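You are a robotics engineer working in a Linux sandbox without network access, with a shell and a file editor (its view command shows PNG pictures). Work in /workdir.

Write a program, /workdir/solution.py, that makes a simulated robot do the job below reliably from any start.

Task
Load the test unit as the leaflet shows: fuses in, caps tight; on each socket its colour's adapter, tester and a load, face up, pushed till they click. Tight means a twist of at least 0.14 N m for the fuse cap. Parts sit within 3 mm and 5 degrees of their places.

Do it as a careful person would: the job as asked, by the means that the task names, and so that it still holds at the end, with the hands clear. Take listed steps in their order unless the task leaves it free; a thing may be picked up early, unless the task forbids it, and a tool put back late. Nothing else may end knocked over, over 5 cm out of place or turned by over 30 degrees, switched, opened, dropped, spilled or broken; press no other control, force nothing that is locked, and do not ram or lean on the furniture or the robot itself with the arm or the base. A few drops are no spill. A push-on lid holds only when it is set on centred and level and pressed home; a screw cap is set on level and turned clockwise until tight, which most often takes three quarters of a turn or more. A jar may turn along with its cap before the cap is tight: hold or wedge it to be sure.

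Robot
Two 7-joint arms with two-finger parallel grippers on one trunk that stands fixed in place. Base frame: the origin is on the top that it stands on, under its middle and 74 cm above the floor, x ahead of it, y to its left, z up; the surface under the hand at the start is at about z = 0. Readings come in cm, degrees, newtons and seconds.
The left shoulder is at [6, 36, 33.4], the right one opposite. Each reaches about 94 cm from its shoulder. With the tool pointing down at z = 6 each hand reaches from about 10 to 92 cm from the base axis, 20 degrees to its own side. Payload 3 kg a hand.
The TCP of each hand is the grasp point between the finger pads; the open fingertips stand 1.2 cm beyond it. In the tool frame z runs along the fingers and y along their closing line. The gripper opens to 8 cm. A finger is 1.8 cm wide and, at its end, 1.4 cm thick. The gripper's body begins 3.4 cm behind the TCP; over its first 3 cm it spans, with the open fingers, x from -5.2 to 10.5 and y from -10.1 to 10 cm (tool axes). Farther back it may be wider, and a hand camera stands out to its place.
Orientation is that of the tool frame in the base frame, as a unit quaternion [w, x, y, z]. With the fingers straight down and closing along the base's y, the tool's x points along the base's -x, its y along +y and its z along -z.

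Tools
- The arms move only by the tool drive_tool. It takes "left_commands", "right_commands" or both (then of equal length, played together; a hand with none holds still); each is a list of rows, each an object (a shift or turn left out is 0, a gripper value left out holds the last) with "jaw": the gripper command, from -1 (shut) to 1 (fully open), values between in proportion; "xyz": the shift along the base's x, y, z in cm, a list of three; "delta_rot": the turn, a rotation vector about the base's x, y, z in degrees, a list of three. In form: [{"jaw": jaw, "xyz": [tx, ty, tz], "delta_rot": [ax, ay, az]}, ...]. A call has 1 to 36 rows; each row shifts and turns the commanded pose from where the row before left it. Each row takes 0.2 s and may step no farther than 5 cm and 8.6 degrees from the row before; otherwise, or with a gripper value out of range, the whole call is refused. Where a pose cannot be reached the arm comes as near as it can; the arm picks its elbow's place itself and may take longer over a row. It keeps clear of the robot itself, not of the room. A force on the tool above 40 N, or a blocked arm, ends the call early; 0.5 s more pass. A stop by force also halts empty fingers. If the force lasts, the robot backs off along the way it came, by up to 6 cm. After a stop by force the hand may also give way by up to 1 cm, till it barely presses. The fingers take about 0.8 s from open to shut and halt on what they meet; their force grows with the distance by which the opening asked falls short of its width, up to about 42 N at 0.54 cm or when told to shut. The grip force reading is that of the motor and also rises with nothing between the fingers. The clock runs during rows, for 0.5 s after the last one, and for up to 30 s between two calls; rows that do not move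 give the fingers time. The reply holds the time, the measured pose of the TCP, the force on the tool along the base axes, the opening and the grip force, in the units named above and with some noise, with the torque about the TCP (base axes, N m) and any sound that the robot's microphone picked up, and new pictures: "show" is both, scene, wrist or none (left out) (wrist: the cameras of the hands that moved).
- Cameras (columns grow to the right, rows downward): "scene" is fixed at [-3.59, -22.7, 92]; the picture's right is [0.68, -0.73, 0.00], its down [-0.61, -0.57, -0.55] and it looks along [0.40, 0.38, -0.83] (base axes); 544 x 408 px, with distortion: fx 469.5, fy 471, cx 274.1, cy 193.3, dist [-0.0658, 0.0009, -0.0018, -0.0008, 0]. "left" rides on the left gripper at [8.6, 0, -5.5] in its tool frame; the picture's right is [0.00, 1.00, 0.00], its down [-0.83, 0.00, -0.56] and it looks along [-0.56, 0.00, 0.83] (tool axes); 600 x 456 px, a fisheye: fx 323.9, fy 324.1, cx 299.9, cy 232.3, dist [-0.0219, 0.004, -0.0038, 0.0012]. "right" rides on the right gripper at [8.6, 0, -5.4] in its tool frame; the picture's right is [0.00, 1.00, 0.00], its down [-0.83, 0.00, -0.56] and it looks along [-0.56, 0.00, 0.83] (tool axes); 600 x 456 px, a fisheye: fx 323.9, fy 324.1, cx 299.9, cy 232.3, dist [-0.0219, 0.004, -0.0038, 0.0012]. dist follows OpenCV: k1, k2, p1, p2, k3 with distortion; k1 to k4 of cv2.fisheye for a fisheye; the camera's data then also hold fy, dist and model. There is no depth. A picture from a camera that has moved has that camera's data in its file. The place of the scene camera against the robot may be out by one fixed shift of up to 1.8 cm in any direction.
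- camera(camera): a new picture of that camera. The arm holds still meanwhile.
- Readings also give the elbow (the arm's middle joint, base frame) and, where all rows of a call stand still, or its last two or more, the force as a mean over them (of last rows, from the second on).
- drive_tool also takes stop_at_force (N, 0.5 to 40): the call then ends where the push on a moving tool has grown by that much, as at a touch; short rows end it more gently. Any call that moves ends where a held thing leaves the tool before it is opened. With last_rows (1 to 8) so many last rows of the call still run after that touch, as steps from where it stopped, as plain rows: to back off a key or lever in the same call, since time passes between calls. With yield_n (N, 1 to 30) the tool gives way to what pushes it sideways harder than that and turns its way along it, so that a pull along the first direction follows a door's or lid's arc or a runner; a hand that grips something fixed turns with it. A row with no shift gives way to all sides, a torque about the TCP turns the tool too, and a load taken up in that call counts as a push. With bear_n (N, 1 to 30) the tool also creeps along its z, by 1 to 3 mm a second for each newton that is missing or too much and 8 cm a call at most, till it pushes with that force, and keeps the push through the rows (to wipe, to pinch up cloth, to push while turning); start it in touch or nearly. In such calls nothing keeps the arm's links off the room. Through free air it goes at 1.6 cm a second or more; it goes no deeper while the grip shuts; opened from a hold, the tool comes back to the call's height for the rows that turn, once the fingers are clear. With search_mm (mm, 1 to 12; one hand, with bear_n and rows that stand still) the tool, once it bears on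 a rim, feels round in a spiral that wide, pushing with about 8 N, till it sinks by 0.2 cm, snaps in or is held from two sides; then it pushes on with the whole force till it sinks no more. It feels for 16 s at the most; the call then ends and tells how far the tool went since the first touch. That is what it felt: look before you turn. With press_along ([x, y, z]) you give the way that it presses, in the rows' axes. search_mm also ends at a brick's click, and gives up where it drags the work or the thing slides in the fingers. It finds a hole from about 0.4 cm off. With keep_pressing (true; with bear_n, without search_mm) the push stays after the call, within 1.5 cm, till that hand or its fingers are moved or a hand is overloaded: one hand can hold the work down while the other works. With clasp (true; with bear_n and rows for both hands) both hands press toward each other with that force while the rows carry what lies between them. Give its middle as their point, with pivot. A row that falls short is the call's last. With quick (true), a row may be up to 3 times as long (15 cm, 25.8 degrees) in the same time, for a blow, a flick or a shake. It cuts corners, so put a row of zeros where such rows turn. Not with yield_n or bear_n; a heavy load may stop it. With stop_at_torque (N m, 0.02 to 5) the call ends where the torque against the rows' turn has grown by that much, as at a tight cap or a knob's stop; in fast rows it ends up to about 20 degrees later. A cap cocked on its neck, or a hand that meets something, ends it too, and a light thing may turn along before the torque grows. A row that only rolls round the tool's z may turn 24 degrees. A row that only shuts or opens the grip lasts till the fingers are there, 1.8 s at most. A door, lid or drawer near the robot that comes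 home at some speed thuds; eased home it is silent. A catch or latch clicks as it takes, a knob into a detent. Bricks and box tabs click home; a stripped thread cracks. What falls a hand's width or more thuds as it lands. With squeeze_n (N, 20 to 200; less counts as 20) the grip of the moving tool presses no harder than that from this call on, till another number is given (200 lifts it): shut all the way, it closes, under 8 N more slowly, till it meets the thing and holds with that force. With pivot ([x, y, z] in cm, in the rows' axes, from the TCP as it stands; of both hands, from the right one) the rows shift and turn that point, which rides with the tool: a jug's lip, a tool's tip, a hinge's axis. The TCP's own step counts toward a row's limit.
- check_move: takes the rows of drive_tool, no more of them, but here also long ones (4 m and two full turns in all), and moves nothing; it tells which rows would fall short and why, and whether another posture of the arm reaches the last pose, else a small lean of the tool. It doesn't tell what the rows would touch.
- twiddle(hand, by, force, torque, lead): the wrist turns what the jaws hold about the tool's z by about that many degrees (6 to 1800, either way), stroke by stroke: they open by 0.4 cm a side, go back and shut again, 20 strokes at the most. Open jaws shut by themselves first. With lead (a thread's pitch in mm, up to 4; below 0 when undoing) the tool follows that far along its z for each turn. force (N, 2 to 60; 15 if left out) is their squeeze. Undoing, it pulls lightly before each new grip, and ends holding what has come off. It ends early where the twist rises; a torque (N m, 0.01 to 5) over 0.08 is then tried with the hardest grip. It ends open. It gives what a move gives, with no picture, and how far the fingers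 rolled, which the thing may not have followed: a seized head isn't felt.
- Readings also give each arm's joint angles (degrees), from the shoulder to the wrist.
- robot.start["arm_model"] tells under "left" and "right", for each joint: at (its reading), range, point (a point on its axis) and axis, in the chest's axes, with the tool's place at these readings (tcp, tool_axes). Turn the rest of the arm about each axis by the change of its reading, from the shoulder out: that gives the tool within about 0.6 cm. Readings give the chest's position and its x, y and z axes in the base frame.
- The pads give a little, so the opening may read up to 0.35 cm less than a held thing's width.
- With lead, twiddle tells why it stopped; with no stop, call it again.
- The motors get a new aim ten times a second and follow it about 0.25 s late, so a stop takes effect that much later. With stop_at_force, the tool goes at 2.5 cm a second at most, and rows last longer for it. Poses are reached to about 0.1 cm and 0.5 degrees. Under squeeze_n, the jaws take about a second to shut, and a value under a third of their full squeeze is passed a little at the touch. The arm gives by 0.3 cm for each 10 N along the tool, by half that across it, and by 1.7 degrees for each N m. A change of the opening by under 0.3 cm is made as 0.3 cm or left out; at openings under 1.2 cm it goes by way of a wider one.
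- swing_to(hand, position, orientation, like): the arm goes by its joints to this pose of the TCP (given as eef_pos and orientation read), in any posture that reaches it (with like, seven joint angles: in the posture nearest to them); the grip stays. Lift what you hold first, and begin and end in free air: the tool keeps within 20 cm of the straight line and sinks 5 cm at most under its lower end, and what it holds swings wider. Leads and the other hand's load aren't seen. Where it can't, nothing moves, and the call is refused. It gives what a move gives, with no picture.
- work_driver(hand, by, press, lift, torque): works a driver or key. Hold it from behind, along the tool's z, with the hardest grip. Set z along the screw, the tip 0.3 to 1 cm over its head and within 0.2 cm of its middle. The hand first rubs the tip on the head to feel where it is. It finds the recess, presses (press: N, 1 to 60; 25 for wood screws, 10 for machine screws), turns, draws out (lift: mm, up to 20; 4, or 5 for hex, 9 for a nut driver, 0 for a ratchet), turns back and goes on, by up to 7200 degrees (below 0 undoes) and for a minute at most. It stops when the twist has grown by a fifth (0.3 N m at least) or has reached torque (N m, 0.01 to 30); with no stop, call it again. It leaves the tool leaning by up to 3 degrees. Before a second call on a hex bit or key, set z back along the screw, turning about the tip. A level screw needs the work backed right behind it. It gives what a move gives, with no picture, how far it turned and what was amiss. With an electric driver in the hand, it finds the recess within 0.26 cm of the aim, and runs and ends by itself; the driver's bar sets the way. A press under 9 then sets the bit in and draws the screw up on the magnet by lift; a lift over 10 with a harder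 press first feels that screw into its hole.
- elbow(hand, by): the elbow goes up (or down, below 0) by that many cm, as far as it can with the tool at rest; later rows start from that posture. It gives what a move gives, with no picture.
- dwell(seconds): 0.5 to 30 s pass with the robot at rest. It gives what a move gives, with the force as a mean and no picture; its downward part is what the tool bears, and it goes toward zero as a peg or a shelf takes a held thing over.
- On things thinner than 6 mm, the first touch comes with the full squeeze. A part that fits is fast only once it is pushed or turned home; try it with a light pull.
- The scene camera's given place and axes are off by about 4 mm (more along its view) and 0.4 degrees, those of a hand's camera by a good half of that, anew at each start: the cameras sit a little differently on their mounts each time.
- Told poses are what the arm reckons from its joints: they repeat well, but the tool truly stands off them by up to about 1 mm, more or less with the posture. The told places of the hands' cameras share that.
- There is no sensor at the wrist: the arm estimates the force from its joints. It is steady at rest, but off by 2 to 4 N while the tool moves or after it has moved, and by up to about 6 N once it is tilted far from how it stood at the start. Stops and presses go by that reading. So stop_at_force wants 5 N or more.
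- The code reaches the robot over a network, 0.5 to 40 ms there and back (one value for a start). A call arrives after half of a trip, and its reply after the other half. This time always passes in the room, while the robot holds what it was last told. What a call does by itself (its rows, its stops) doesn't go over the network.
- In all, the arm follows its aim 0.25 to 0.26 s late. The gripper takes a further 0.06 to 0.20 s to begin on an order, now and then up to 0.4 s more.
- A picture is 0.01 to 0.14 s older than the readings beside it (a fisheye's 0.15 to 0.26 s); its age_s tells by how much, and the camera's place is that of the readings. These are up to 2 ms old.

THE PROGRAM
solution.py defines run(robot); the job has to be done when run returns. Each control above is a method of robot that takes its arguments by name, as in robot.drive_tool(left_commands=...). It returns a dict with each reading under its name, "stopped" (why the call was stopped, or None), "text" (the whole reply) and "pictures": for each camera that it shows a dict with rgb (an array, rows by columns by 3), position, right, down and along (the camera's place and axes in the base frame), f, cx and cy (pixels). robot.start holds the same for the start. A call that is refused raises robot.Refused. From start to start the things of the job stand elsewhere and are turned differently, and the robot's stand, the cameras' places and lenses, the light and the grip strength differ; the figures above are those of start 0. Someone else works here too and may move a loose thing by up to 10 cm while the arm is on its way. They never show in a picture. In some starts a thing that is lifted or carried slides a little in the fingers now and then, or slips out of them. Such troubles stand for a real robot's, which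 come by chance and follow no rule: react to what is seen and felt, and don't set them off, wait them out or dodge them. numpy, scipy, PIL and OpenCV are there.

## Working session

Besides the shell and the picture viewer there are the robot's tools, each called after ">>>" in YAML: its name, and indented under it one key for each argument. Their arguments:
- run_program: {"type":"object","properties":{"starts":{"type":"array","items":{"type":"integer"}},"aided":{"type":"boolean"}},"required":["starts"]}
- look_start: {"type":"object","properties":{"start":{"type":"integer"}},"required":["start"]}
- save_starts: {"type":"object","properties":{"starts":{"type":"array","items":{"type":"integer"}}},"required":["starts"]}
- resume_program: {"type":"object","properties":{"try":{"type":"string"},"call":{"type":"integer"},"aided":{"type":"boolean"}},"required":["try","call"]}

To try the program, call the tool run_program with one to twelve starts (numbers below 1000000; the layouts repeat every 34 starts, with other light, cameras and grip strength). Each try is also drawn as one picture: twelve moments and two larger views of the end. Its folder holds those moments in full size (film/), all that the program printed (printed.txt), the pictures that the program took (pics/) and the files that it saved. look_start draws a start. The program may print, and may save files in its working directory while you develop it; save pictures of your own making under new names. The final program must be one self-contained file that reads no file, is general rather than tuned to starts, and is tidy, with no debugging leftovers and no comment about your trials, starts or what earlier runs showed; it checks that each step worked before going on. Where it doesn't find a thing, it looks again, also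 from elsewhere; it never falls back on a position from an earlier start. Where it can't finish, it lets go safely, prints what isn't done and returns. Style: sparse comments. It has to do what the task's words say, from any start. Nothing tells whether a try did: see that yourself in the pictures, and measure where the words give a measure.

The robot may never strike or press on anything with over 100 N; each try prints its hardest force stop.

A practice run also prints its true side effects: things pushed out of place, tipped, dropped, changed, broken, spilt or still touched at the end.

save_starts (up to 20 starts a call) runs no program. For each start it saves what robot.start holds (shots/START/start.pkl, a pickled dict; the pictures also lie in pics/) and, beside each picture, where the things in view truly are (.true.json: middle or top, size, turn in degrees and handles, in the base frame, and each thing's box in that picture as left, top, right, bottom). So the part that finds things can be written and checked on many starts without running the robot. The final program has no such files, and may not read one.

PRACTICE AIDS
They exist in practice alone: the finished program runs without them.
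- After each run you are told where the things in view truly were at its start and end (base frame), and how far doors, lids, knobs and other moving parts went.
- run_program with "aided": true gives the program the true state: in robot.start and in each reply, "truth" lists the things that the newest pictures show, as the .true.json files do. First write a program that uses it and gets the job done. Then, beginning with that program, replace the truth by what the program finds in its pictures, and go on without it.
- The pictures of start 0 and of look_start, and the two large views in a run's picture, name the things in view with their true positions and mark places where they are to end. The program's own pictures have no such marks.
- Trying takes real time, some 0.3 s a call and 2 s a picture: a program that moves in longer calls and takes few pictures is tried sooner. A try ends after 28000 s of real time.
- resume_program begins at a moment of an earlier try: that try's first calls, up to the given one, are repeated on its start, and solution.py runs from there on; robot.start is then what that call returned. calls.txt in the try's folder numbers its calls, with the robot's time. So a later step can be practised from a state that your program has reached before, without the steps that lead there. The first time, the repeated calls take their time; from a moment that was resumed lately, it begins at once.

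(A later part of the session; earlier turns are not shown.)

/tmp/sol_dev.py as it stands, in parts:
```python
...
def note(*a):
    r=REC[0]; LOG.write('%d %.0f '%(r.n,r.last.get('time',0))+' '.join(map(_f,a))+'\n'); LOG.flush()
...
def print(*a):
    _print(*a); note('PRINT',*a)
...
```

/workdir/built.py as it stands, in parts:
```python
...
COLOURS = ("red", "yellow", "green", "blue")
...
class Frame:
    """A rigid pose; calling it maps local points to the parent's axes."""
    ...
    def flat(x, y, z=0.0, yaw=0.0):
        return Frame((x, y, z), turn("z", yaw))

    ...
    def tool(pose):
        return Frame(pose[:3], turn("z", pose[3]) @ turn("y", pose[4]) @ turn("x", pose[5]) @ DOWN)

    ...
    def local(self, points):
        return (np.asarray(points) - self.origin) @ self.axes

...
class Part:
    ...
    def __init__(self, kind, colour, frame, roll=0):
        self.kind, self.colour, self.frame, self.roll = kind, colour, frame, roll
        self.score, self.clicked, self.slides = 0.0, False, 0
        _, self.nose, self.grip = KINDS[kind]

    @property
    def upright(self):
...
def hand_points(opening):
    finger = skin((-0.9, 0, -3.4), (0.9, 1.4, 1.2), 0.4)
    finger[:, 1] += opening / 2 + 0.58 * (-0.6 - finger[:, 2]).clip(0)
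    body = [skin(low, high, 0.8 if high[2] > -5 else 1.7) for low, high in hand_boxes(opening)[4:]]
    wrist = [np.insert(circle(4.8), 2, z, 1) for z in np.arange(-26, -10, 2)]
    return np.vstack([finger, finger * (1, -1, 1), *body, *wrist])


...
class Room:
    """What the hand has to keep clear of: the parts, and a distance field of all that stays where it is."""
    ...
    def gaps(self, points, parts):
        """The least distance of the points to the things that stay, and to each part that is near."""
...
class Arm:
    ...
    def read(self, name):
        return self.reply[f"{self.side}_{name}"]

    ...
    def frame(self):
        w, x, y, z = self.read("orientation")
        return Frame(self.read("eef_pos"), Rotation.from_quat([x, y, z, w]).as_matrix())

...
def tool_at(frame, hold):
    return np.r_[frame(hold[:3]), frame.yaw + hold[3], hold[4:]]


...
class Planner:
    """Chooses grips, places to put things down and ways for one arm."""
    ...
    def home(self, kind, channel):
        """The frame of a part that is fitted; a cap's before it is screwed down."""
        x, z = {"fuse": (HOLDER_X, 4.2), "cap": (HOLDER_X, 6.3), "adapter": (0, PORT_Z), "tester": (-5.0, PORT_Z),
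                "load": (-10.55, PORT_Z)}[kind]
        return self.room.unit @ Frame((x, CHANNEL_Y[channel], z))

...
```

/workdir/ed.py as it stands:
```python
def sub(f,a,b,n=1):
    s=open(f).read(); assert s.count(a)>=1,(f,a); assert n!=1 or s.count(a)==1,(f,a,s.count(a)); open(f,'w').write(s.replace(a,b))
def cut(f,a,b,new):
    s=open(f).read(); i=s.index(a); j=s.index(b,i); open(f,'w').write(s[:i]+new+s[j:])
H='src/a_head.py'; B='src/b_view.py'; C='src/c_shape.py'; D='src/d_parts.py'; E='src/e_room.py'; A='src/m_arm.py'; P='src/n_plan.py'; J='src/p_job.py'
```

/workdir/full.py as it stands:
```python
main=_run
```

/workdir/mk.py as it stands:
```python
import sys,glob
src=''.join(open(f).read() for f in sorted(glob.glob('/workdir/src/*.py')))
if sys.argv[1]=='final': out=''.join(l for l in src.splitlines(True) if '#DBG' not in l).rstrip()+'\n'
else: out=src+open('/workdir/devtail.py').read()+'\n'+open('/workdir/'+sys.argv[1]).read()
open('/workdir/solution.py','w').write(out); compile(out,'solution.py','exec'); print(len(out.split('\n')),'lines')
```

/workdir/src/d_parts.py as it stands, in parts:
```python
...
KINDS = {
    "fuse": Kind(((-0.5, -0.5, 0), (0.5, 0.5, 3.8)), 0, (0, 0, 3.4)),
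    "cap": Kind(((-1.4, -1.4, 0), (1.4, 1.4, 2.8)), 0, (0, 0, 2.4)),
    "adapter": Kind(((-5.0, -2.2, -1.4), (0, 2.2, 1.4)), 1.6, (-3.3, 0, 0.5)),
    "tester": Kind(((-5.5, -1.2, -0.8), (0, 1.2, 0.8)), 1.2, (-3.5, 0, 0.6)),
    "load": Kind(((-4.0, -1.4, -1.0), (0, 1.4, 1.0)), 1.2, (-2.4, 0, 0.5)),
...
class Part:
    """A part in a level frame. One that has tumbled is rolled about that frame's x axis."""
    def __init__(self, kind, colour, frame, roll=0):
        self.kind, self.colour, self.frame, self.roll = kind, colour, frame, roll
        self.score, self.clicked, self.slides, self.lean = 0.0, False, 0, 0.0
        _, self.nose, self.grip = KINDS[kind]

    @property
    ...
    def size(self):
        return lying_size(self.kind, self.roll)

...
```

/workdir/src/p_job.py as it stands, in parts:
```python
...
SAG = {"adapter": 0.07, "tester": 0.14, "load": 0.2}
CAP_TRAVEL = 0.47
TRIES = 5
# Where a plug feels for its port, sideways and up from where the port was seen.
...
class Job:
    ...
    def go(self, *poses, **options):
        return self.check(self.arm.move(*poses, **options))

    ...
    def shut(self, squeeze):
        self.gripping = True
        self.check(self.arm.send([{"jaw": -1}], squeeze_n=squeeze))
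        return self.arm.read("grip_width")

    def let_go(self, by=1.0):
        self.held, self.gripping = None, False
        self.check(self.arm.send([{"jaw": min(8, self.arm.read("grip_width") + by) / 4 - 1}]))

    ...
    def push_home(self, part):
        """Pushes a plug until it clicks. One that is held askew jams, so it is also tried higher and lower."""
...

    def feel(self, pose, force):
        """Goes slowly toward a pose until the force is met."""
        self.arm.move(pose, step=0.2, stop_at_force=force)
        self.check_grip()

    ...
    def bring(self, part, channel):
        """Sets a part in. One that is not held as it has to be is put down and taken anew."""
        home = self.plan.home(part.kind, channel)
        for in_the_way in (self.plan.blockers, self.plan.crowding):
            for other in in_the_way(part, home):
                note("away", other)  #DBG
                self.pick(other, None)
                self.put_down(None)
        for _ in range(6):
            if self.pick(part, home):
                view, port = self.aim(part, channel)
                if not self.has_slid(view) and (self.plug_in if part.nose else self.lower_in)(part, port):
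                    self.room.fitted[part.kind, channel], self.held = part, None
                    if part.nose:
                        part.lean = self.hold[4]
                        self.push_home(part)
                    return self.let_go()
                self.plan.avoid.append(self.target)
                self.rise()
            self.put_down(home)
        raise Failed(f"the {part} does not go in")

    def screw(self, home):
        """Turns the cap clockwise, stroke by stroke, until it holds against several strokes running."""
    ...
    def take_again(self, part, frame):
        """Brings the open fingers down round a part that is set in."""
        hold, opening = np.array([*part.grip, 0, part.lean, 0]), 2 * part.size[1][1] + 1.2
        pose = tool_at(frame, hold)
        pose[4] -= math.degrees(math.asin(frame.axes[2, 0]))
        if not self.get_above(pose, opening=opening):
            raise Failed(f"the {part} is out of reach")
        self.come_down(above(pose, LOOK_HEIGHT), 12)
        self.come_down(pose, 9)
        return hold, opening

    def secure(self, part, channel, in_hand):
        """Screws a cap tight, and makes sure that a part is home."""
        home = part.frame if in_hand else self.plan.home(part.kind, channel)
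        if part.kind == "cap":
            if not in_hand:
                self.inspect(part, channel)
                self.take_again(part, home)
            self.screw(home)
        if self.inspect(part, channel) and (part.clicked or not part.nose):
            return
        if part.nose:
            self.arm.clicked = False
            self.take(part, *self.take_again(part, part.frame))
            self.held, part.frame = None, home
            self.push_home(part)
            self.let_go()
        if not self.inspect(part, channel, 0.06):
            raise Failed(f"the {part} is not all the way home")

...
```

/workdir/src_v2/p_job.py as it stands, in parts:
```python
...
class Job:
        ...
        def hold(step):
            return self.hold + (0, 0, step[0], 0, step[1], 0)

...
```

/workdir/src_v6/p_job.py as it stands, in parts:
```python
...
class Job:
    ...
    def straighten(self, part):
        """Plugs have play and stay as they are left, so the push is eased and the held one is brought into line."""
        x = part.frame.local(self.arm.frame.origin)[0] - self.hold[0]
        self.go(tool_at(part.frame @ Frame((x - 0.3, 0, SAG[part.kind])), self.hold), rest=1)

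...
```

```bash
cd /workdir; python3 - <<'E'
from ed import *
sub(J,"""    def feel(self, pose, force):""","""    def straighten(self, part, home):
        \"\"\"Lets a light grip slide along a plug, forward and a little upward. That takes the droop out of its row.\"\"\"
        start, end = (tool_at(home @ Frame(place), (*part.grip, 0, part.lean, 0)) for place in STROKE)
        self.go(start, rest=1)
        self.shut(20)
        self.go(end, step=0.4, stop_at_force=33)
        note("stroke", part, home.local(self.arm.frame.origin) - part.grip, self.arm.read("wrist_force"))  #DBG
        self.let_go()

    def feel(self, pose, force):""")
sub(J,"""CAP_TRAVEL = 0.47
""","""STROKE = (-0.9, 0, -0.1), (1.7, 0, 0.4)
CAP_TRAVEL = 0.47
""")
sub(J,"""            self.screw(home)
        if self.inspect""","""            self.screw(home)
        if part.kind == "load" and in_hand and part.clicked:
            self.straighten(part, home)
        if self.inspect""")
sub(J,"""            self.push_home(part)
            self.let_go()
        if not self.inspect""","""            self.push_home(part)
            self.let_go()
            self.straighten(part, home)
        if not self.inspect""")
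E
cat > t84.py <<'E'
from ld import *
class A: 
    def __init__(s,y): s.shoulder=np.array([6,y,33.4])
room=Room(Frame.flat(45.3,-20),[A(36),A(-36)]); plan=Planner(None,room)
for kind in ('adapter','tester','load'):
    room.fitted={}
    for k in KINDS:
        for c in range(4):
            room.fitted[k,c]=Part(k,COLOURS[c] if k in('adapter','tester') else None,plan.home(k,c))
        if k==kind: break
    part=room.fitted.pop((kind,1)); home=plan.home(kind,1)
    for lean in (-15,0,8,15,25,35):
        out=[]
        for place in ((0,0,0),(0,0,.2),STROKE[0],(0.6,0,.1),(1.1,0,.25),STROKE[1]):
            pose=tool_at(home@Frame(place),(*part.grip,0,lean,0)); pts=Frame.tool(pose)(hand_points(2*part.size[1][1]+1))
            out.append('%.2f/%.2f'%(room.gaps(pts[pts[:,2]>pose[2]+0.5],list(room.fitted.values())).min(),room.gaps(pts,list(room.fitted.values())).min()))
        print(kind,lean,*out)
E
cat ld.py; python3 t84.py
```

```text
import glob,sys,types
def source(): return ''.join(open(f).read() for f in sorted(glob.glob('/workdir/src/*.py')))
import os
if open('/workdir/built.py').read()!=source(): open('/workdir/built.py','w').write(source())
sys.path.insert(0,'/workdir')
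from built import *
import pickle,time,json
from tools import montage
np.set_printoptions(precision=2,suppress=True,linewidth=200)
def rec(run):
    f=open(glob.glob(f'/workdir/runs/{run}*/rec.pkl')[0] if '_' not in run else f'/workdir/runs/{run}/rec.pkl','rb'); out=[]
    while True:
        try: n,k,d=pickle.load(f)
        except EOFError: return out
        for p in (d.get('pictures') or {}).values(): p['rgb']=cv2.imdecode(p['rgb'],1)
        out.append((n,k,d))
def pics(R): return [p for n,k,d in R if n=='camera' for p in d['pictures'].values()]
def show(v,rot=True):
    im=np.uint8(np.clip(v.rgb*(.6+.2*v.free[...,None]),0,255))[...,::-1]
    return cv2.rotate(im,cv2.ROTATE_180) if rot else im.copy()
def truths(R,upto=None):
    T={}
    for n,k,d in R[:upto]:
        for t in d.get('truth') or []: T[(t['name'],tuple(t['centre']))]=t
    return list(T.values())
def survey(run,n=9):
    R=rec(run); idx=[i for i,r in enumerate(R) if r[0]=='camera'][:n]
    V=[]
    for i in idx:
        h=R[i][1]['camera']; d=[x[2] for x in R[:i] if 'time' in x[2]][-1]; w,x,y,z=d[h+'_orientation']
        v=View(R[i][2]['pictures'][h],d[h+'_grip_width']); v.tool=Frame(d[h+'_eef_pos'],Rotation.from_quat([x,y,z,w]).as_matrix()); V.append(v)
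    return V,truths(R,idx[-1]+1),R
RUNS=sorted([p.split('/')[-2] for p in glob.glob('/workdir/runs/02[4567]*/rec.pkl')],key=lambda r:int(r.split('start')[1]))
def looks(run,skip=9):
    R=rec(run); last=R[0][2]; out=[]
    for i,(n,k,d) in enumerate(R):
        if 'time' in d: last=d
        if n=='camera':
            h=k['camera']; w,x,y,z=last[h+'_orientation']
            out.append((d['pictures'][h],Frame(last[h+'_eef_pos'],Rotation.from_quat([x,y,z,w]).as_matrix()),last[h+'_grip_width'],last.get('truth')))
    return out[skip:]

def calibrated(run):
    V,T,R=survey(run)
    y=min((20,-20,30),key=lambda y:abs(y-np.mean([t['centre'][1] for t in T if t['name']=='power adapter'])+23.5))
    u,m,sup=calibrate(V,Frame.flat(45.3,y+.3))
    for v in V: v.camera=v.told@m
    return V,T,u,m,sup
def overlay(v,shape,F,level=2,k=3,crop=True,reach=3,pad=25):
    "F in camera axes"
    P,A,Tg,w=shape.match(v,F,reach,level); px=v.lens(F(P))
    im=cv2.resize(np.uint8(255*np.clip(v.rgb/230,0,1)**.7)[...,::-1],None,fx=k,fy=k,interpolation=cv2.INTER_CUBIC)
    for p,t in zip(px,w): cv2.circle(im,tuple(np.int32((p+.5)*k).tolist()),1,(255,0,255) if t>.5 else (255,255,0),-1)
    if crop and len(px):
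        a=np.int32(np.maximum(px.min(0)-pad,0)*k); b=np.int32((px.max(0)+pad)*k); im=im[a[1]:b[1],a[0]:b[0]]
    return cv2.rotate(im,cv2.ROTATE_180)
def R_(n): return [r for r in RUNS if r.endswith('start%d'%n)][0]
def ortho(V,lo,hi,z,cell=.1):
    P=grid(np.arange(lo[0],hi[0],cell),np.arange(lo[1],hi[1],cell),[z])[:,:,0]; tot=0; W=1e-3
    for v in V:
        px=v.pixel(P); w=v.sees(px)*(900/((P-v.camera.origin)**2).sum(-1))**3; tot=tot+v.sample(v.rgb,px)*w[...,None]; W=W+w
    return np.uint8(np.clip(tot/W[...,None]*1.2,0,255))[::-1,::-1,::-1].copy()
def draw(im,p,hi,cell=.1,col=(255,0,255),txt=''):
    (x0,y0,_),(x1,y1,_)=p.size; Q=p.frame([(x0,y0,0),(x1,y0,0),(x1+p.nose,0,0),(x1,y1,0),(x0,y1,0)])[:,:2]
    q=np.int32((np.array(hi)-Q)[:,::-1]/cell); cv2.polylines(im,[q],True,col,1); cv2.putText(im,txt,tuple(q.max(0).tolist()),0,.4,col)
adapter -15 0.75/0.75 0.85/0.85 0.75/0.75 0.80/0.80 0.88/0.88 0.72/0.32
adapter 0 0.90/0.90 0.99/0.99 0.84/0.84 0.80/0.80 0.30/0.30 -0.22/-0.22
adapter 8 0.59/0.59 0.62/0.62 0.77/0.77 0.09/0.09 -0.41/-0.41 -0.92/-0.92
adapter 15 -0.10/-0.10 -0.03/-0.03 0.69/0.69 -0.63/-0.63 -0.95/-0.95 -1.07/-1.07
adapter 25 -1.03/-1.03 -1.03/-1.03 -0.42/-0.42 -1.17/-1.17 -0.97/-0.97 -0.57/-0.57
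adapter 35 -1.30/-1.30 -1.12/-1.12 -1.10/-1.10 -1.22/-1.22 -1.07/-1.07 -0.92/-0.92
tester -15 2.70/2.32 2.72/2.32 2.78/2.78 2.12/1.72 1.62/1.22 1.03/0.62
tester 0 2.60/2.60 2.60/2.60 2.92/2.92 2.00/2.00 1.51/1.50 0.95/0.90
tester 8 2.46/2.46 2.48/2.48 2.84/2.84 1.87/1.87 1.41/1.41 0.83/0.83
tester 15 2.28/2.28 2.33/2.33 2.39/2.39 1.72/1.72 1.28/1.28 0.78/0.75
tester 25 1.35/1.35 1.55/1.55 1.25/1.25 1.28/1.28 0.99/0.99 0.56/0.56
tester 35 0.15/0.15 0.35/0.35 0.05/0.05 0.25/0.25 0.14/0.14 -0.16/-0.16
load -15 1.83/1.45 1.86/1.45 2.34/2.28 1.32/0.97 1.03/0.72 0.96/0.70
load 0 1.78/1.70 1.84/1.70 2.42/2.42 1.33/1.18 1.11/0.83 1.12/0.70
load 8 1.67/1.67 1.72/1.67 2.35/2.35 1.21/1.15 1.00/0.83 1.03/0.70
load 15 1.71/1.60 1.79/1.63 2.27/2.27 1.36/1.14 1.12/0.80 1.01/0.70
load 25 1.56/1.54 1.62/1.55 1.75/1.75 1.22/1.06 1.14/0.80 1.06/0.70
load 35 0.65/0.65 0.85/0.85 0.55/0.55 0.37/0.37 0.30/0.30 0.45/0.45
```

```bash
cd /workdir; python3 - <<'E'
from ed import *
sub(D,"""self.score, self.clicked, self.slides, self.lean = 0.0, False, 0, 0.0
        _, self.nose, self.grip = KINDS[kind]
""","""self.score, self.clicked, self.slides = 0.0, False, 0
        _, self.nose, self.grip = KINDS[kind]
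        self.hold = np.array([*self.grip, 0, 0, 0])  # how the hand can take it where it is set in
""")
sub(J,"part.lean = self.hold[4]","part.hold = self.hold")
sub(J,"""        hold, opening = np.array([*part.grip, 0, part.lean, 0]), 2 * part.size[1][1] + 1.2
        pose = tool_at(frame, hold)
""","""        pose, opening = tool_at(frame, part.hold), 2 * part.size[1][1] + 1.2
""")
sub(J,"return hold, opening\n","return part.hold, opening\n")
cut(J,"    def straighten(","    def feel(","""    def straighten(self, load, home):
        \"\"\"Lets a light grip slide along a load, forward and a little upward. That takes the droop out of its row.\"\"\"
        start, end = (tool_at(home @ Frame(place), load.hold * (0, 1, 1, 1, 1, 1)) for place in STROKE)
        self.go(start, rest=1)
        self.shut(20)
        self.go(end, step=0.4, stop_at_force=33)
        note("stroke", load, home.local(self.arm.frame.origin) - load.hold[:3] * (0, 1, 1), self.arm.read("wrist_force"))  #DBG
        self.let_go()

""")
sub(J,"STROKE = (-0.9, 0, -0.1), (1.7, 0, 0.4)","STROKE = (-3.3, 0, -0.1), (-0.7, 0, 0.4)")
sub(J,"""            self.let_go()
            self.straighten(part, home)
        if not self.inspect""","""            self.let_go()
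        if part.kind == "load":
            self.straighten(part, home)
        if not self.inspect""")
E
grep -n "def secure" -A28 src/p_job.py; grep -n "def inspect" -A30 src/p_job.py | grep -n droop
```

```text
490:    def secure(self, part, channel, in_hand):
491-        """Screws a cap tight, and makes sure that a part is home."""
492-        home = part.frame if in_hand else self.plan.home(part.kind, channel)
493-        if part.kind == "cap":
494-            if not in_hand:
495-                self.inspect(part, channel)
496-                self.take_again(part, home)
497-            self.screw(home)
498-        if part.kind == "load" and in_hand and part.clicked:
499-            self.straighten(part, home)
500-        if self.inspect(part, channel) and (part.clicked or not part.nose):
501-            return
502-        if part.nose:
503-            self.arm.clicked = False
504-            self.take(part, *self.take_again(part, part.frame))
505-            self.held, part.frame = None, home
506-            self.push_home(part)
507-            self.let_go()
508-        if part.kind == "load":
509-            self.straighten(part, home)
510-        if not self.inspect(part, channel, 0.06):
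511-            raise Failed(f"the {part} is not all the way home")
512-
513-    def choose(self, kind, channels):
514-        """The part and the channel that are easiest to do next."""
515-        pairs = [(len(self.plan.blockers(part, self.plan.home(kind, channel))), channel, part)
516-                 for channel in channels for part in self.room.loose
517-                 if part.kind == kind and part.colour in (None, COLOURS[channel])]
518-        if not pairs:
19:470-            part.frame, droop = home @ off, -off(part.centre)[2]
21:472-            seated = off.origin[0] > (-0.48 if part.clicked else -0.3) and abs(droop) < 0.22 + slack
22:473-            note("seen", part, support, off.origin[0], PORT_Z - droop, "" if seated else "OFF")  #DBG
```

```bash
cd /workdir; python3 mk.py full.py
```

```text
1701 lines
```

>>> run_program:
  starts: [107,109,110,113,102,103,104,105,106,108,111,112]
  aided: true

```text
start 107: the program ran to its end; ended at 1253 s after 928 calls; force stops 0; side effects: none; picture: runs/054_start107/film.png
truly, at the start (base frame, cm): cartridge fuse middle [40.1, 25.7, 1.9], turned -47.0 degrees; cartridge fuse middle [43.0, 10.1, 1.9], turned -94.0 degrees; cartridge fuse middle [35.2, 18.6, 1.9], turned -44.0 degrees; cartridge fuse middle [34.9, 28.0, 1.9], turned -10.0 degrees; power adapter middle [38.5, 40.3, 1.6], turned -82.0 degrees; usb tester middle [27.9, -9.9, 0.8], turned -100.0 degrees; load resistor middle [17.2, 1.0, 1.0], turned -113.0 degrees; fuse cap middle [28.6, 21.6, 1.4], turned 24.0 degrees; power adapter middle [29.4, 40.7, 1.6], turned -90.0 degrees; usb tester middle [20.6, 16.1, 0.8], turned -97.0 degrees; load resistor middle [40.4, -13.3, 1.0], turned -97.0 degrees; fuse cap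 middle [42.5, 4.7, 1.4], turned -93.0 degrees; power adapter middle [38.4, 47.0, 1.6], turned -87.0 degrees; usb tester middle [29.2, -3.3, 0.8], turned -89.0 degrees; load resistor middle [43.6, -1.6, 1.0], turned -70.0 degrees; fuse cap middle [39.5, 31.6, 1.4], turned -61.0 degrees
truly, at the end (base frame, cm): power adapter middle [43.3, 31.3, 3.2], turned -90.0 degrees; usb tester middle [37.7, 31.3, 3.1], turned -90.0 degrees; load resistor middle [32.8, 16.3, 3.1], turned -90.0 degrees; fuse cap middle [49.7, 31.3, 7.2], turned 39.0 degrees; power adapter middle [43.3, 23.8, 3.2], turned -90.0 degrees; usb tester middle [37.7, 23.8, 3.1], turned -90.0 degrees; load resistor middle [32.8, 23.8, 3.1], turned -90.0 degrees; fuse cap middle [49.7, 16.3, 7.2], turned -108.0 degrees; power adapter middle [43.3, 16.3, 3.2], turned -90.0 degrees; usb tester middle [37.7, 16.3, 3.1], turned -90.0 degrees; load resistor middle [32.8, 8.8, 3.1], turned -90.0 degrees; fuse cap middle [49.7, 23.8, 7.2], turned -53.0 degrees; power adapter middle [43.3, 8.8, 3.2], turned -90.0 degrees; usb tester middle [37.7, 8.8, 3.1], turned -90.0 degrees; load resistor middle [32.8, 31.3, 3.1], turned -90.0 degrees; fuse cap middle [49.7, 8.8, 7.2], turned -154.0 degrees
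blue channel, cap: the cap is not where it was
green channel, load: the load is not all the way home
The test unit is loaded.
end t=1252.5 cpu=82 calls=928

start 109: the program ran to its end; ended at 1281 s after 941 calls; force stops 0; side effects: none; picture: runs/054_start109/film.png
truly, at the start (base frame, cm): cartridge fuse middle [47.7, 7.5, 1.9], turned 14.0 degrees; cartridge fuse middle [26.3, -31.8, 1.9], turned 138.0 degrees; cartridge fuse middle [43.6, -26.4, 1.9], turned 72.0 degrees; power adapter middle [38.8, 0.5, 1.6], turned -85.0 degrees; usb tester middle [20.1, -49.2, 0.8], turned -80.0 degrees; load resistor middle [22.0, -43.9, 1.0], turned -79.0 degrees; fuse cap middle [22.2, -37.4, 1.4], turned -33.0 degrees; power adapter middle [28.6, 0.0, 1.6], turned -94.0 degrees; usb tester middle [33.6, -27.8, 0.8], turned -78.0 degrees; load resistor middle [37.5, -52.6, 1.0], turned -109.0 degrees; fuse cap middle [28.7, -52.4, 1.4], turned -69.0 degrees; power adapter middle [38.4, 7.0, 1.6], turned -87.0 degrees; usb tester middle [31.0, -42.9, 0.8], turned -76.0 degrees; load resistor middle [43.4, -41.2, 1.0], turned -75.0 degrees; fuse cap middle [54.2, 12.5, 1.4], turned -6.0 degrees; power adapter middle [29.5, 6.4, 1.6], turned -92.0 degrees
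truly, at the end (base frame, cm): cartridge fuse middle [49.7, -8.7, 6.1], turned 16.0 degrees; cartridge fuse middle [49.7, -31.2, 6.1], turned 99.0 degrees; power adapter middle [43.3, -8.7, 3.2], turned -90.0 degrees; usb tester middle [37.7, -8.7, 3.1], turned -90.0 degrees; load resistor middle [32.8, -23.7, 3.1], turned -90.0 degrees; fuse cap middle [49.7, -31.2, 7.2], turned -62.0 degrees; power adapter middle [43.3, -16.2, 3.2], turned -90.0 degrees; usb tester middle [37.7, -16.2, 3.1], turned -90.0 degrees; load resistor middle [32.8, -31.2, 3.2], turned -90.0 degrees; fuse cap middle [49.7, -23.7, 7.2], turned -54.0 degrees; power adapter middle [43.3, -23.7, 3.2], turned -90.0 degrees; usb tester middle [37.7, -23.7, 3.1], turned -90.0 degrees; load resistor middle [32.8, -16.2, 3.1], turned -90.0 degrees; fuse cap middle [49.7, -8.7, 7.2], turned 53.0 degrees; power adapter middle [43.3, -31.2, 3.2], turned -90.0 degrees; usb tester middle [37.7, -31.2, 3.2], turned -90.0 degrees
blue channel, adapter: the blue tester slipped out
green channel, load: the load is not all the way home
The test unit is loaded.
end t=1280.5 cpu=55 calls=941

start 110: the program ran to its end; ended at 1302 s after 980 calls; force stops 0; side effects: none; picture: runs/054_start110/film.png
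truly, at the start (base frame, cm): cartridge fuse middle [12.1, 19.1, 1.9], turned -105.0 degrees; cartridge fuse middle [43.3, 54.9, 1.9], turned 12.0 degrees; cartridge fuse middle [22.1, 17.6, 1.9], turned 42.0 degrees; cartridge fuse middle [37.8, 20.5, 1.9], turned 72.0 degrees; power adapter middle [38.0, 40.3, 1.6], turned -83.0 degrees; usb tester middle [23.7, -11.5, 0.8], turned -113.0 degrees; load resistor middle [25.4, -2.9, 1.0], turned -70.0 degrees; fuse cap middle [12.6, 4.0, 1.4], turned 103.0 degrees; power adapter middle [28.6, 40.0, 1.6], turned -94.0 degrees; usb tester middle [18.6, 11.9, 0.8], turned -63.0 degrees; load resistor middle [35.1, -11.9, 1.0], turned -92.0 degrees; fuse cap middle [17.1, 39.1, 1.4], turned -176.0 degrees; power adapter middle [38.4, 47.0, 1.6], turned -87.0 degrees; usb tester middle [45.0, -3.0, 0.8], turned -70.0 degrees; load resistor middle [33.5, 8.8, 1.0], turned -53.0 degrees; fuse cap middle [38.5, 26.0, 1.4], turned -47.0 degrees
truly, at the end (base frame, cm): power adapter middle [43.3, 31.3, 3.2], turned -90.0 degrees; usb tester middle [37.7, 31.2, 3.2], turned -90.0 degrees; load resistor middle [32.8, 23.7, 3.2], turned -90.0 degrees; fuse cap middle [49.7, 31.3, 7.2], turned 133.0 degrees; power adapter middle [43.3, 23.8, 3.2], turned -90.0 degrees; usb tester middle [37.7, 23.8, 3.2], turned -90.0 degrees; load resistor middle [32.8, 8.7, 3.1], turned -90.0 degrees; fuse cap middle [49.7, 8.8, 7.2], turned 172.0 degrees; power adapter middle [43.3, 16.3, 3.2], turned -90.0 degrees; usb tester middle [37.7, 16.3, 3.2], turned -90.0 degrees; load resistor middle [32.8, 16.2, 3.1], turned -90.0 degrees; fuse cap middle [49.7, 23.8, 7.2], turned -48.0 degrees; power adapter middle [43.3, 8.8, 3.2],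 turned -90.0 degrees; usb tester middle [37.7, 8.7, 3.1], turned -90.0 degrees; load resistor middle [32.8, 31.2, 3.1], turned -90.0 degrees; fuse cap middle [49.7, 16.3, 7.2], turned 102.0 degrees
The test unit is loaded.
end t=1302.3 cpu=51 calls=980

start 113: the program ran to its end; ended at 1297 s after 955 calls; force stops 0; side effects: none; picture: runs/054_start113/film.png
truly, at the start (base frame, cm): cartridge fuse middle [40.1, -10.6, 1.9], turned -105.0 degrees; cartridge fuse middle [38.8, -27.2, 1.9], turned -44.0 degrees; cartridge fuse middle [43.2, -13.8, 1.9], turned 146.0 degrees; power adapter middle [38.0, -0.2, 1.6], turned -85.0 degrees; usb tester middle [24.6, -49.9, 0.8], turned -82.0 degrees; load resistor middle [20.9, -44.1, 1.0], turned -83.0 degrees; fuse cap middle [17.6, -9.3, 1.4], turned 133.0 degrees; power adapter middle [28.6, 0.0, 1.6], turned -94.0 degrees; usb tester middle [25.6, -28.1, 0.8], turned -89.0 degrees; load resistor middle [34.0, -51.9, 1.0], turned -123.0 degrees; fuse cap middle [27.5, -34.5, 1.4], turned -178.0 degrees; power adapter middle [38.4, 7.0, 1.6], turned -87.0 degrees; usb tester middle [34.6, -43.0, 0.8], turned -76.0 degrees; load resistor middle [48.2, -42.2, 1.0], turned -89.0 degrees; fuse cap middle [31.6, -8.0, 1.4], turned -133.0 degrees; power adapter middle [28.4, 6.7, 1.6], turned -92.0 degrees
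truly, at the end (base frame, cm): cartridge fuse middle [49.7, -16.2, 6.1], turned -102.0 degrees; cartridge fuse middle [49.7, -8.7, 6.1], turned -43.0 degrees; cartridge fuse middle [49.7, -23.7, 6.1], turned 146.0 degrees; power adapter middle [43.3, -8.7, 3.2], turned -90.0 degrees; usb tester middle [37.7, -8.8, 3.2], turned -90.0 degrees; load resistor middle [32.8, -23.7, 3.1], turned -90.0 degrees; fuse cap middle [49.7, -23.7, 7.2], turned 135.0 degrees; power adapter middle [43.3, -16.2, 3.2], turned -90.0 degrees; usb tester middle [37.7, -16.3, 3.2], turned -90.0 degrees; load resistor middle [32.8, -16.3, 3.1], turned -90.0 degrees; fuse cap middle [49.7, -31.2, 7.2], turned -178.0 degrees; power adapter middle [43.3, -23.7, 3.2], turned -90.0 degrees; usb tester middle [37.7, -23.7, 3.2], turned -90.0 degrees; load resistor middle [32.8, -31.2, 3.1], turned -90.0 degrees; fuse cap middle [49.7, -8.7, 7.2], turned -163.0 degrees; power adapter middle [43.3, -31.2, 3.2], turned -90.0 degrees
yellow channel, load: the load slipped out
yellow channel, load: the load slipped out
The test unit is loaded.
end t=1296.9 cpu=68 calls=955

start 102: the program ran to its end; ended at 1209 s after 903 calls; force stops 0; side effects: none; picture: runs/054_start102/film.png
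truly, at the start (base frame, cm): cartridge fuse middle [43.7, 33.0, 1.9], turned 73.0 degrees; cartridge fuse middle [39.8, 3.7, 1.9], turned 166.0 degrees; cartridge fuse middle [36.3, 21.1, 1.9], turned -79.0 degrees; cartridge fuse middle [14.0, -1.0, 1.9], turned -179.0 degrees; power adapter middle [38.0, 39.8, 1.6], turned -85.0 degrees; usb tester middle [23.4, -12.2, 0.8], turned -78.0 degrees; load resistor middle [32.0, 10.0, 1.0], turned -114.0 degrees; fuse cap middle [18.2, 20.8, 1.4], turned -49.0 degrees; power adapter middle [28.6, 40.0, 1.6], turned -94.0 degrees; usb tester middle [22.1, 1.3, 0.8], turned -91.0 degrees; load resistor middle [37.0, -9.4, 1.0], turned -114.0 degrees; fuse cap middle [43.2, 20.6, 1.4], turned -102.0 degrees; power adapter middle [38.4, 47.0, 1.6], turned -87.0 degrees; usb tester middle [37.1, -2.0, 0.8], turned -93.0 degrees; load resistor middle [39.8, 11.8, 1.0], turned -117.0 degrees; fuse cap middle [38.9, 58.0, 1.4], turned 112.0 degrees
truly, at the end (base frame, cm): power adapter middle [43.3, 31.3, 3.2], turned -90.0 degrees; usb tester middle [37.7, 31.2, 3.2], turned -90.0 degrees; load resistor middle [32.8, 23.7, 3.1], turned -90.0 degrees; fuse cap middle [49.7, 16.3, 7.2], turned -48.0 degrees; power adapter middle [43.3, 23.8, 3.2], turned -90.0 degrees; usb tester middle [37.7, 23.7, 3.1], turned -90.0 degrees; load resistor middle [32.8, 16.2, 3.1], turned -90.0 degrees; fuse cap middle [49.7, 8.8, 7.2], turned -102.0 degrees; power adapter middle [43.3, 16.3, 3.2], turned -90.0 degrees; usb tester middle [37.7, 16.2, 3.2], turned -90.0 degrees; load resistor middle [32.8, 31.2, 3.2], turned -90.0 degrees; fuse cap middle [49.7, 31.3, 7.2], turned 112.0 degrees; power adapter middle [43.3, 8.8,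 3.2], turned -90.0 degrees; usb tester middle [37.7, 8.7, 3.1], turned -90.0 degrees; load resistor middle [32.8, 8.7, 3.1], turned -90.0 degrees; fuse cap middle [49.7, 23.8, 7.2], turned 45.0 degrees
green channel, cap: the cap is not where it was
The test unit is loaded.
end t=1209.3 cpu=59 calls=903

start 103: the program ran to its end; ended at 1175 s after 872 calls; force stops 0; side effects: none; picture: runs/054_start103/film.png
truly, at the start (base frame, cm): cartridge fuse middle [19.3, -6.0, 1.9], turned 4.0 degrees; cartridge fuse middle [26.6, 29.5, 1.9], turned -10.0 degrees; cartridge fuse middle [14.8, 7.6, 1.9], turned 1.0 degrees; cartridge fuse middle [39.1, 56.0, 1.9], turned 98.0 degrees; power adapter middle [37.8, 38.7, 1.6], turned -90.0 degrees; usb tester middle [25.7, -11.3, 0.8], turned -110.0 degrees; load resistor middle [25.1, 7.6, 1.0], turned -74.0 degrees; fuse cap middle [14.3, -1.5, 1.4], turned -132.0 degrees; power adapter middle [27.9, 40.8, 1.6], turned -89.0 degrees; usb tester middle [24.9, -3.3, 0.8], turned -120.0 degrees; load resistor middle [35.8, -12.3, 1.0], turned -111.0 degrees; fuse cap middle [14.5, 16.6, 1.4], turned -166.0 degrees; power adapter middle [38.6, 46.8, 1.6], turned -87.0 degrees; usb tester middle [36.1, -3.7, 0.8], turned -72.0 degrees; load resistor middle [38.7, 9.2, 1.0], turned -120.0 degrees; fuse cap middle [61.9, 47.8, 1.4], turned -159.0 degrees
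truly, at the end (base frame, cm): power adapter middle [43.3, 31.2, 3.2], turned -90.0 degrees; usb tester middle [37.7, 31.3, 3.1], turned -90.0 degrees; load resistor middle [32.8, 31.3, 3.1], turned -90.0 degrees; fuse cap middle [49.7, 23.8, 7.2], turned -162.0 degrees; power adapter middle [43.3, 23.7, 3.2], turned -90.0 degrees; usb tester middle [37.7, 23.8, 3.1], turned -90.0 degrees; load resistor middle [32.8, 16.3, 3.1], turned -90.0 degrees; fuse cap middle [49.7, 16.3, 7.2], turned -121.0 degrees; power adapter middle [43.3, 16.3, 3.2], turned -90.0 degrees; usb tester middle [37.7, 16.3, 3.2], turned -90.0 degrees; load resistor middle [32.8, 23.8, 3.0], turned -90.0 degrees; fuse cap middle [49.7, 8.8, 7.2], turned -59.0 degrees; power adapter middle [43.3, 8.8, 3.2], turned -90.0 degrees; usb tester middle [37.7, 8.8, 3.1], turned -90.0 degrees; load resistor middle [32.8, 8.8, 3.1], turned -90.0 degrees; fuse cap middle [49.7, 31.3, 7.2], turned -5.0 degrees
The test unit is loaded.
end t=1175.0 cpu=45 calls=872

start 104: the program ran to its end; ended at 1120 s after 848 calls; force stops 0; side effects: none; picture: runs/054_start104/film.png
truly, at the start (base frame, cm): cartridge fuse middle [40.4, -27.1, 1.9], turned -94.0 degrees; cartridge fuse middle [36.1, -28.9, 1.9], turned -41.0 degrees; cartridge fuse middle [41.5, -10.6, 1.9], turned -27.0 degrees; cartridge fuse middle [30.4, -16.3, 1.9], turned -116.0 degrees; power adapter middle [37.6, 0.4, 1.6], turned -84.0 degrees; usb tester middle [22.6, -43.6, 0.8], turned -117.0 degrees; load resistor middle [23.8, -32.8, 1.0], turned -102.0 degrees; fuse cap middle [14.2, -5.9, 1.4], turned 111.0 degrees; power adapter middle [28.6, 0.0, 1.6], turned -94.0 degrees; usb tester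 middle [25.7, -38.2, 0.8], turned -91.0 degrees; load resistor middle [33.5, -52.6, 1.0], turned -102.0 degrees; fuse cap middle [38.3, -21.5, 1.4], turned -89.0 degrees; power adapter middle [38.4, 7.0, 1.6], turned -87.0 degrees; usb tester middle [33.3, -43.0, 0.8], turned -89.0 degrees; load resistor middle [48.1, -41.1, 1.0], turned -89.0 degrees; fuse cap middle [32.0, -26.5, 1.4], turned -90.0 degrees
truly, at the end (base frame, cm): cartridge fuse middle [49.7, -8.8, 6.1], turned -99.0 degrees; cartridge fuse middle [49.7, -16.3, 6.1], turned -27.0 degrees; cartridge fuse middle [49.7, -31.2, 6.1], turned 4.0 degrees; cartridge fuse middle [49.7, -23.8, 6.1], turned -117.0 degrees; power adapter middle [43.3, -8.8, 3.2], turned -90.0 degrees; usb tester middle [37.7, -8.7, 3.2], turned -90.0 degrees; load resistor middle [32.8, -16.2, 3.1], turned -90.0 degrees; fuse cap middle [49.7, -23.7, 7.2], turned 97.0 degrees; power adapter middle [43.3, -16.2, 3.2], turned -90.0 degrees; usb tester middle [37.7, -16.2, 3.1], turned -90.0 degrees; load resistor middle [32.8, -23.7, 3.1], turned -90.0 degrees; fuse cap middle [49.7, -8.7, 7.2], turned -89.0 degrees; power adapter middle [43.3, -23.7, 3.2], turned -90.0 degrees; usb tester middle [37.7, -23.7, 3.1], turned -90.0 degrees; load resistor middle [32.8, -31.2, 3.2], turned -90.0 degrees; fuse cap middle [49.7, -16.2, 7.2], turned -90.0 degrees
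The test unit is loaded.
end t=1119.5 cpu=48 calls=848

start 105: the program ran to its end; ended at 1441 s after 1050 calls; force stops 1, the hardest at 40 N; side effects: none; picture: runs/054_start105/film.png
truly, at the start (base frame, cm): cartridge fuse middle [40.0, 54.8, 1.9], turned -127.0 degrees; cartridge fuse middle [20.1, 45.8, 1.9], turned -61.0 degrees; cartridge fuse middle [30.5, 16.0, 1.9], turned 92.0 degrees; cartridge fuse middle [34.1, 2.8, 1.9], turned 161.0 degrees; power adapter middle [38.7, 39.5, 1.6], turned -84.0 degrees; usb tester middle [19.5, -7.4, 0.8], turned -74.0 degrees; load resistor middle [16.3, 4.5, 1.0], turned -108.0 degrees; fuse cap middle [35.1, 16.0, 1.4], turned 178.0 degrees; power adapter middle [26.5, 40.3, 1.6], turned -89.0 degrees; usb tester middle [18.9, 10.3, 0.8], turned -82.0 degrees; load resistor middle [33.5, -12.6, 1.0], turned -75.0 degrees; fuse cap middle [37.0, 22.7, 1.4], turned 3.0 degrees; power adapter middle [37.7, 46.7, 1.6], turned -84.0 degrees; usb tester middle [45.9, -3.6, 0.8], turned -97.0 degrees; load resistor middle [42.1, 9.5, 1.0], turned -74.0 degrees; fuse cap middle [37.7, 28.4, 1.4], turned 42.0 degrees
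truly, at the end (base frame, cm): power adapter middle [43.3, 31.3, 3.2], turned -90.0 degrees; usb tester middle [37.7, 31.2, 3.2], turned -90.0 degrees; load resistor middle [32.8, 16.2, 3.1], turned -90.0 degrees; fuse cap middle [49.7, 31.3, 7.2], turned 148.0 degrees; power adapter middle [43.3, 23.8, 3.2], turned -90.0 degrees; usb tester middle [37.7, 23.8, 3.1], turned -90.0 degrees; load resistor middle [32.8, 8.8, 3.2], turned -90.0 degrees; fuse cap middle [49.7, 8.8, 7.2], turned 4.0 degrees; power adapter middle [43.3, 16.3, 3.2], turned -90.0 degrees; usb tester middle [37.7, 16.2, 3.1], turned -90.0 degrees; load resistor middle [32.8, 23.7, 3.1], turned -90.0 degrees; fuse cap middle [49.7, 16.3, 7.2], turned 42.0 degrees; power adapter middle [43.3, 8.8, 3.2], turned -90.0 degrees; usb tester middle [37.7, 8.8, 3.2], turned -90.0 degrees; load resistor middle [32.8, 31.3, 3.2], turned -90.0 degrees; fuse cap middle [49.7, 23.8, 7.2], turned 32.0 degrees
red channel, adapter: the red adapter slipped out
yellow channel, adapter: the yellow adapter slipped out
green channel, adapter: the green adapter slipped out
The test unit is loaded.
end t=1441.4 cpu=90 calls=1050

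start 106: the program ran to its end; ended at 1238 s after 895 calls; force stops 0; side effects: none; picture: runs/054_start106/film.png
truly, at the start (base frame, cm): cartridge fuse middle [18.2, -19.8, 1.9], turned -136.0 degrees; cartridge fuse middle [24.9, -24.7, 1.9], turned -160.0 degrees; cartridge fuse middle [20.4, -53.9, 1.9], turned -153.0 degrees; cartridge fuse middle [35.4, -13.1, 1.9], turned -141.0 degrees; power adapter middle [38.5, 0.8, 1.6], turned -87.0 degrees; usb tester middle [24.4, -44.1, 0.8], turned -67.0 degrees; load resistor middle [29.1, -31.3, 1.0], turned -58.0 degrees; fuse cap middle [41.6, -51.0, 1.4], turned 18.0 degrees; power adapter middle [26.7, 0.1, 1.6], turned -93.0 degrees; usb tester middle [18.7, -26.2, 0.8], turned -63.0 degrees; load resistor middle [34.3, -48.2, 1.0], turned -99.0 degrees; fuse cap middle [30.0, -21.8, 1.4], turned 142.0 degrees; power adapter middle [38.4, 7.0, 1.6], turned -87.0 degrees; usb tester middle [37.0, -32.2, 0.8], turned -101.0 degrees; load resistor middle [48.0, -41.9, 1.0], turned -106.0 degrees; fuse cap middle [49.4, 4.9, 1.4], turned -153.0 degrees
truly, at the end (base frame, cm): cartridge fuse middle [49.6, -16.2, 6.1], turned -147.0 degrees; cartridge fuse middle [49.7, -8.8, 6.1], turned -140.0 degrees; power adapter middle [43.3, -8.8, 3.2], turned -90.0 degrees; usb tester middle [37.7, -8.8, 3.2], turned -90.0 degrees; load resistor middle [32.8, -8.7, 3.2], turned -90.0 degrees; fuse cap middle [49.7, -23.7, 7.2], turned 116.0 degrees; power adapter middle [43.3, -16.3, 3.2], turned -90.0 degrees; usb tester middle [37.7, -16.3, 3.1], turned -90.0 degrees; load resistor middle [32.8, -16.3, 3.1], turned -90.0 degrees; fuse cap middle [49.7, -31.2, 7.2], turned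 127.0 degrees; power adapter middle [43.3, -23.7, 3.2], turned -90.0 degrees; usb tester middle [37.7, -23.8, 3.2], turned -90.0 degrees; load resistor middle [32.8, -23.8, 3.2], turned -90.0 degrees; fuse cap middle [49.7, -8.7, 7.2], turned -93.0 degrees; power adapter middle [43.3, -31.3, 3.2], turned -90.0 degrees; usb tester middle [37.7, -31.3, 3.2], turned -90.0 degrees
yellow channel, cap: the cap is not where it was
The test unit is loaded.
end t=1237.6 cpu=68 calls=895

start 108: the program ran to its end; ended at 1126 s after 850 calls; force stops 1, the hardest at 40 N; side effects: none; picture: runs/054_start108/film.png
truly, at the start (base frame, cm): cartridge fuse middle [48.2, 41.2, 1.9], turned 26.0 degrees; cartridge fuse middle [31.8, 23.3, 1.9], turned 152.0 degrees; cartridge fuse middle [41.0, 6.1, 1.9], turned -144.0 degrees; cartridge fuse middle [11.6, 7.2, 1.9], turned -91.0 degrees; power adapter middle [38.0, 39.8, 1.6], turned -85.0 degrees; usb tester middle [20.6, -7.8, 0.8], turned -80.0 degrees; load resistor middle [17.3, 7.1, 1.0], turned -64.0 degrees; fuse cap middle [40.1, 19.2, 1.4], turned 105.0 degrees; power adapter middle [29.4, 40.4, 1.6], turned -98.0 degrees; usb tester middle [23.0, -0.9, 0.8], turned -102.0 degrees; load resistor middle [34.5, -9.7, 1.0], turned -95.0 degrees; fuse cap middle [39.9, 26.0, 1.4], turned 13.0 degrees; power adapter middle [38.4, 47.0, 1.6], turned -87.0 degrees; usb tester middle [32.8, -3.1, 0.8], turned -93.0 degrees; load resistor middle [43.6, -1.3, 1.0], turned -69.0 degrees; fuse cap middle [29.4, 13.7, 1.4], turned -5.0 degrees
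truly, at the end (base frame, cm): power adapter middle [43.3, 31.3, 3.2], turned -90.0 degrees; usb tester middle [37.7, 31.2, 3.2], turned -90.0 degrees; load resistor middle [32.8, 31.3, 3.2], turned -90.0 degrees; fuse cap middle [49.7, 31.3, 7.2], turned 90.0 degrees; power adapter middle [43.3, 23.8, 3.2], turned -90.0 degrees; usb tester middle [37.7, 23.8, 3.2], turned -90.0 degrees; load resistor middle [32.8, 16.3, 3.1], turned -90.0 degrees; fuse cap middle [49.7, 8.8, 7.2], turned 23.0 degrees; power adapter middle [43.3, 16.3, 3.2], turned -90.0 degrees; usb tester middle [37.7, 16.3, 3.2], turned -90.0 degrees; load resistor middle [32.8, 8.8, 3.1], turned -90.0 degrees; fuse cap middle [49.7, 23.8, 7.2], turned -5.0 degrees; power adapter middle [43.3, 8.8, 3.2], turned -90.0 degrees; usb tester middle [37.7, 8.8, 3.1], turned -90.0 degrees; load resistor middle [32.8, 23.8, 3.1], turned -90.0 degrees; fuse cap middle [49.7, 16.3, 7.2], turned -100.0 degrees
red channel, cap: the cap is not where it was
green channel, load: something is in the hand's way
The test unit is loaded.
end t=1125.7 cpu=60 calls=850

start 111: the program ran to its end; ended at 1108 s after 854 calls; force stops 0; side effects: none; picture: runs/054_start111/film.png
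truly, at the start (base frame, cm): cartridge fuse middle [24.9, -22.1, 1.9], turned -160.0 degrees; cartridge fuse middle [37.4, -25.9, 1.9], turned -25.0 degrees; cartridge fuse middle [43.9, -11.3, 1.9], turned -20.0 degrees; power adapter middle [38.0, -0.2, 1.6], turned -85.0 degrees; usb tester middle [29.6, -51.9, 0.8], turned -76.0 degrees; load resistor middle [26.1, -43.7, 1.0], turned -88.0 degrees; fuse cap middle [12.1, -5.4, 1.4], turned 13.0 degrees; power adapter middle [27.4, 0.7, 1.6], turned -90.0 degrees; usb tester middle [20.8, -35.0, 0.8], turned -61.0 degrees; load resistor middle [38.4, -52.3, 1.0], turned -65.0 degrees; fuse cap middle [33.2, -12.0, 1.4], turned 178.0 degrees; power adapter middle [38.4, 7.0, 1.6], turned -87.0 degrees; usb tester middle [36.3, -44.4, 0.8], turned -79.0 degrees; load resistor middle [43.2, -38.8, 1.0], turned -90.0 degrees; fuse cap middle [39.2, -33.2, 1.4], turned -71.0 degrees; power adapter middle [29.2, 6.9, 1.6], turned -91.0 degrees
truly, at the end (base frame, cm): cartridge fuse middle [49.7, -8.7, 6.1], turned -31.0 degrees; cartridge fuse middle [49.7, -23.7, 6.1], turned -18.0 degrees; power adapter middle [43.3, -8.7, 3.2], turned -90.0 degrees; usb tester middle [37.7, -8.7, 3.2], turned -90.0 degrees; load resistor middle [32.8, -8.8, 3.1], turned -90.0 degrees; fuse cap middle [49.7, -23.7, 7.2], turned -2.0 degrees; power adapter middle [43.3, -16.2, 3.2], turned -90.0 degrees; usb tester middle [37.7, -16.3, 3.1], turned -90.0 degrees; load resistor middle [32.8, -23.8, 3.2], turned -90.0 degrees; fuse cap middle [49.7, -16.2, 7.2], turned 178.0 degrees; power adapter middle [43.3, -23.8, 3.2], turned -90.0 degrees; usb tester middle [37.7, -23.8, 3.2], turned -90.0 degrees; load resistor middle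 [32.8, -31.3, 3.1], turned -90.0 degrees; fuse cap middle [49.7, -31.2, 7.2], turned -116.0 degrees; power adapter middle [43.3, -31.2, 3.2], turned -90.0 degrees; usb tester middle [37.7, -31.2, 3.2], turned -90.0 degrees
The test unit is loaded.
end t=1108.0 cpu=53 calls=854

start 112: the program ran to its end; ended at 1313 s after 942 calls; force stops 0; side effects: none; picture: runs/054_start112/film.png
truly, at the start (base frame, cm): cartridge fuse middle [53.7, 45.7, 1.9], turned 103.0 degrees; cartridge fuse middle [21.8, 14.8, 1.9], turned 118.0 degrees; cartridge fuse middle [27.1, 12.3, 1.9], turned 166.0 degrees; cartridge fuse middle [41.1, 18.5, 1.9], turned 47.0 degrees; power adapter middle [38.7, 40.1, 1.6], turned -83.0 degrees; usb tester middle [13.3, 3.4, 0.8], turned -66.0 degrees; load resistor middle [23.0, -2.5, 1.0], turned -86.0 degrees; fuse cap middle [39.2, 9.8, 1.4], turned -173.0 degrees; power adapter middle [30.2, 40.4, 1.6], turned -89.0 degrees; usb tester middle [22.7, 7.3, 0.8], turned -94.0 degrees; load resistor middle [48.3, -13.6, 1.0], turned -87.0 degrees; fuse cap middle [28.4, 25.9, 1.4], turned 107.0 degrees; power adapter middle [37.2, 46.5, 1.6], turned -91.0 degrees; usb tester middle [32.9, -2.2, 0.8], turned -86.0 degrees; load resistor middle [53.7, -5.8, 1.0], turned -113.0 degrees; fuse cap middle [39.8, 56.1, 1.4], turned 51.0 degrees
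truly, at the end (base frame, cm): power adapter middle [43.3, 31.3, 3.2], turned -90.0 degrees; usb tester middle [37.7, 31.3, 3.2], turned -90.0 degrees; load resistor middle [32.8, 31.3, 3.1], turned -90.0 degrees; fuse cap middle [49.7, 23.8, 7.2], turned -173.0 degrees; power adapter middle [43.3, 23.8, 3.2], turned -90.0 degrees; usb tester middle [37.7, 23.8, 3.2], turned -90.0 degrees; load resistor middle [32.8, 16.3, 3.1], turned -90.0 degrees; fuse cap middle [49.7, 16.3, 7.2], turned 106.0 degrees; power adapter middle [43.3, 16.3, 3.2], turned -90.0 degrees; usb tester middle [37.7, 16.3, 3.2], turned -90.0 degrees; load resistor middle [32.8, 8.8, 3.1], turned -90.0 degrees; fuse cap middle [49.7, 31.3, 7.2], turned 51.0 degrees; power adapter middle [43.3, 8.8, 3.2], turned -90.0 degrees; usb tester middle [37.7, 8.8, 3.1], turned -90.0 degrees; load resistor middle [32.8, 23.7, 3.2], turned -90.0 degrees; fuse cap middle [49.7, 8.8, 7.2], turned 135.0 degrees
yellow channel, adapter: the yellow adapter is not where it was
The test unit is loaded.
end t=1313.2 cpu=86 calls=942
```

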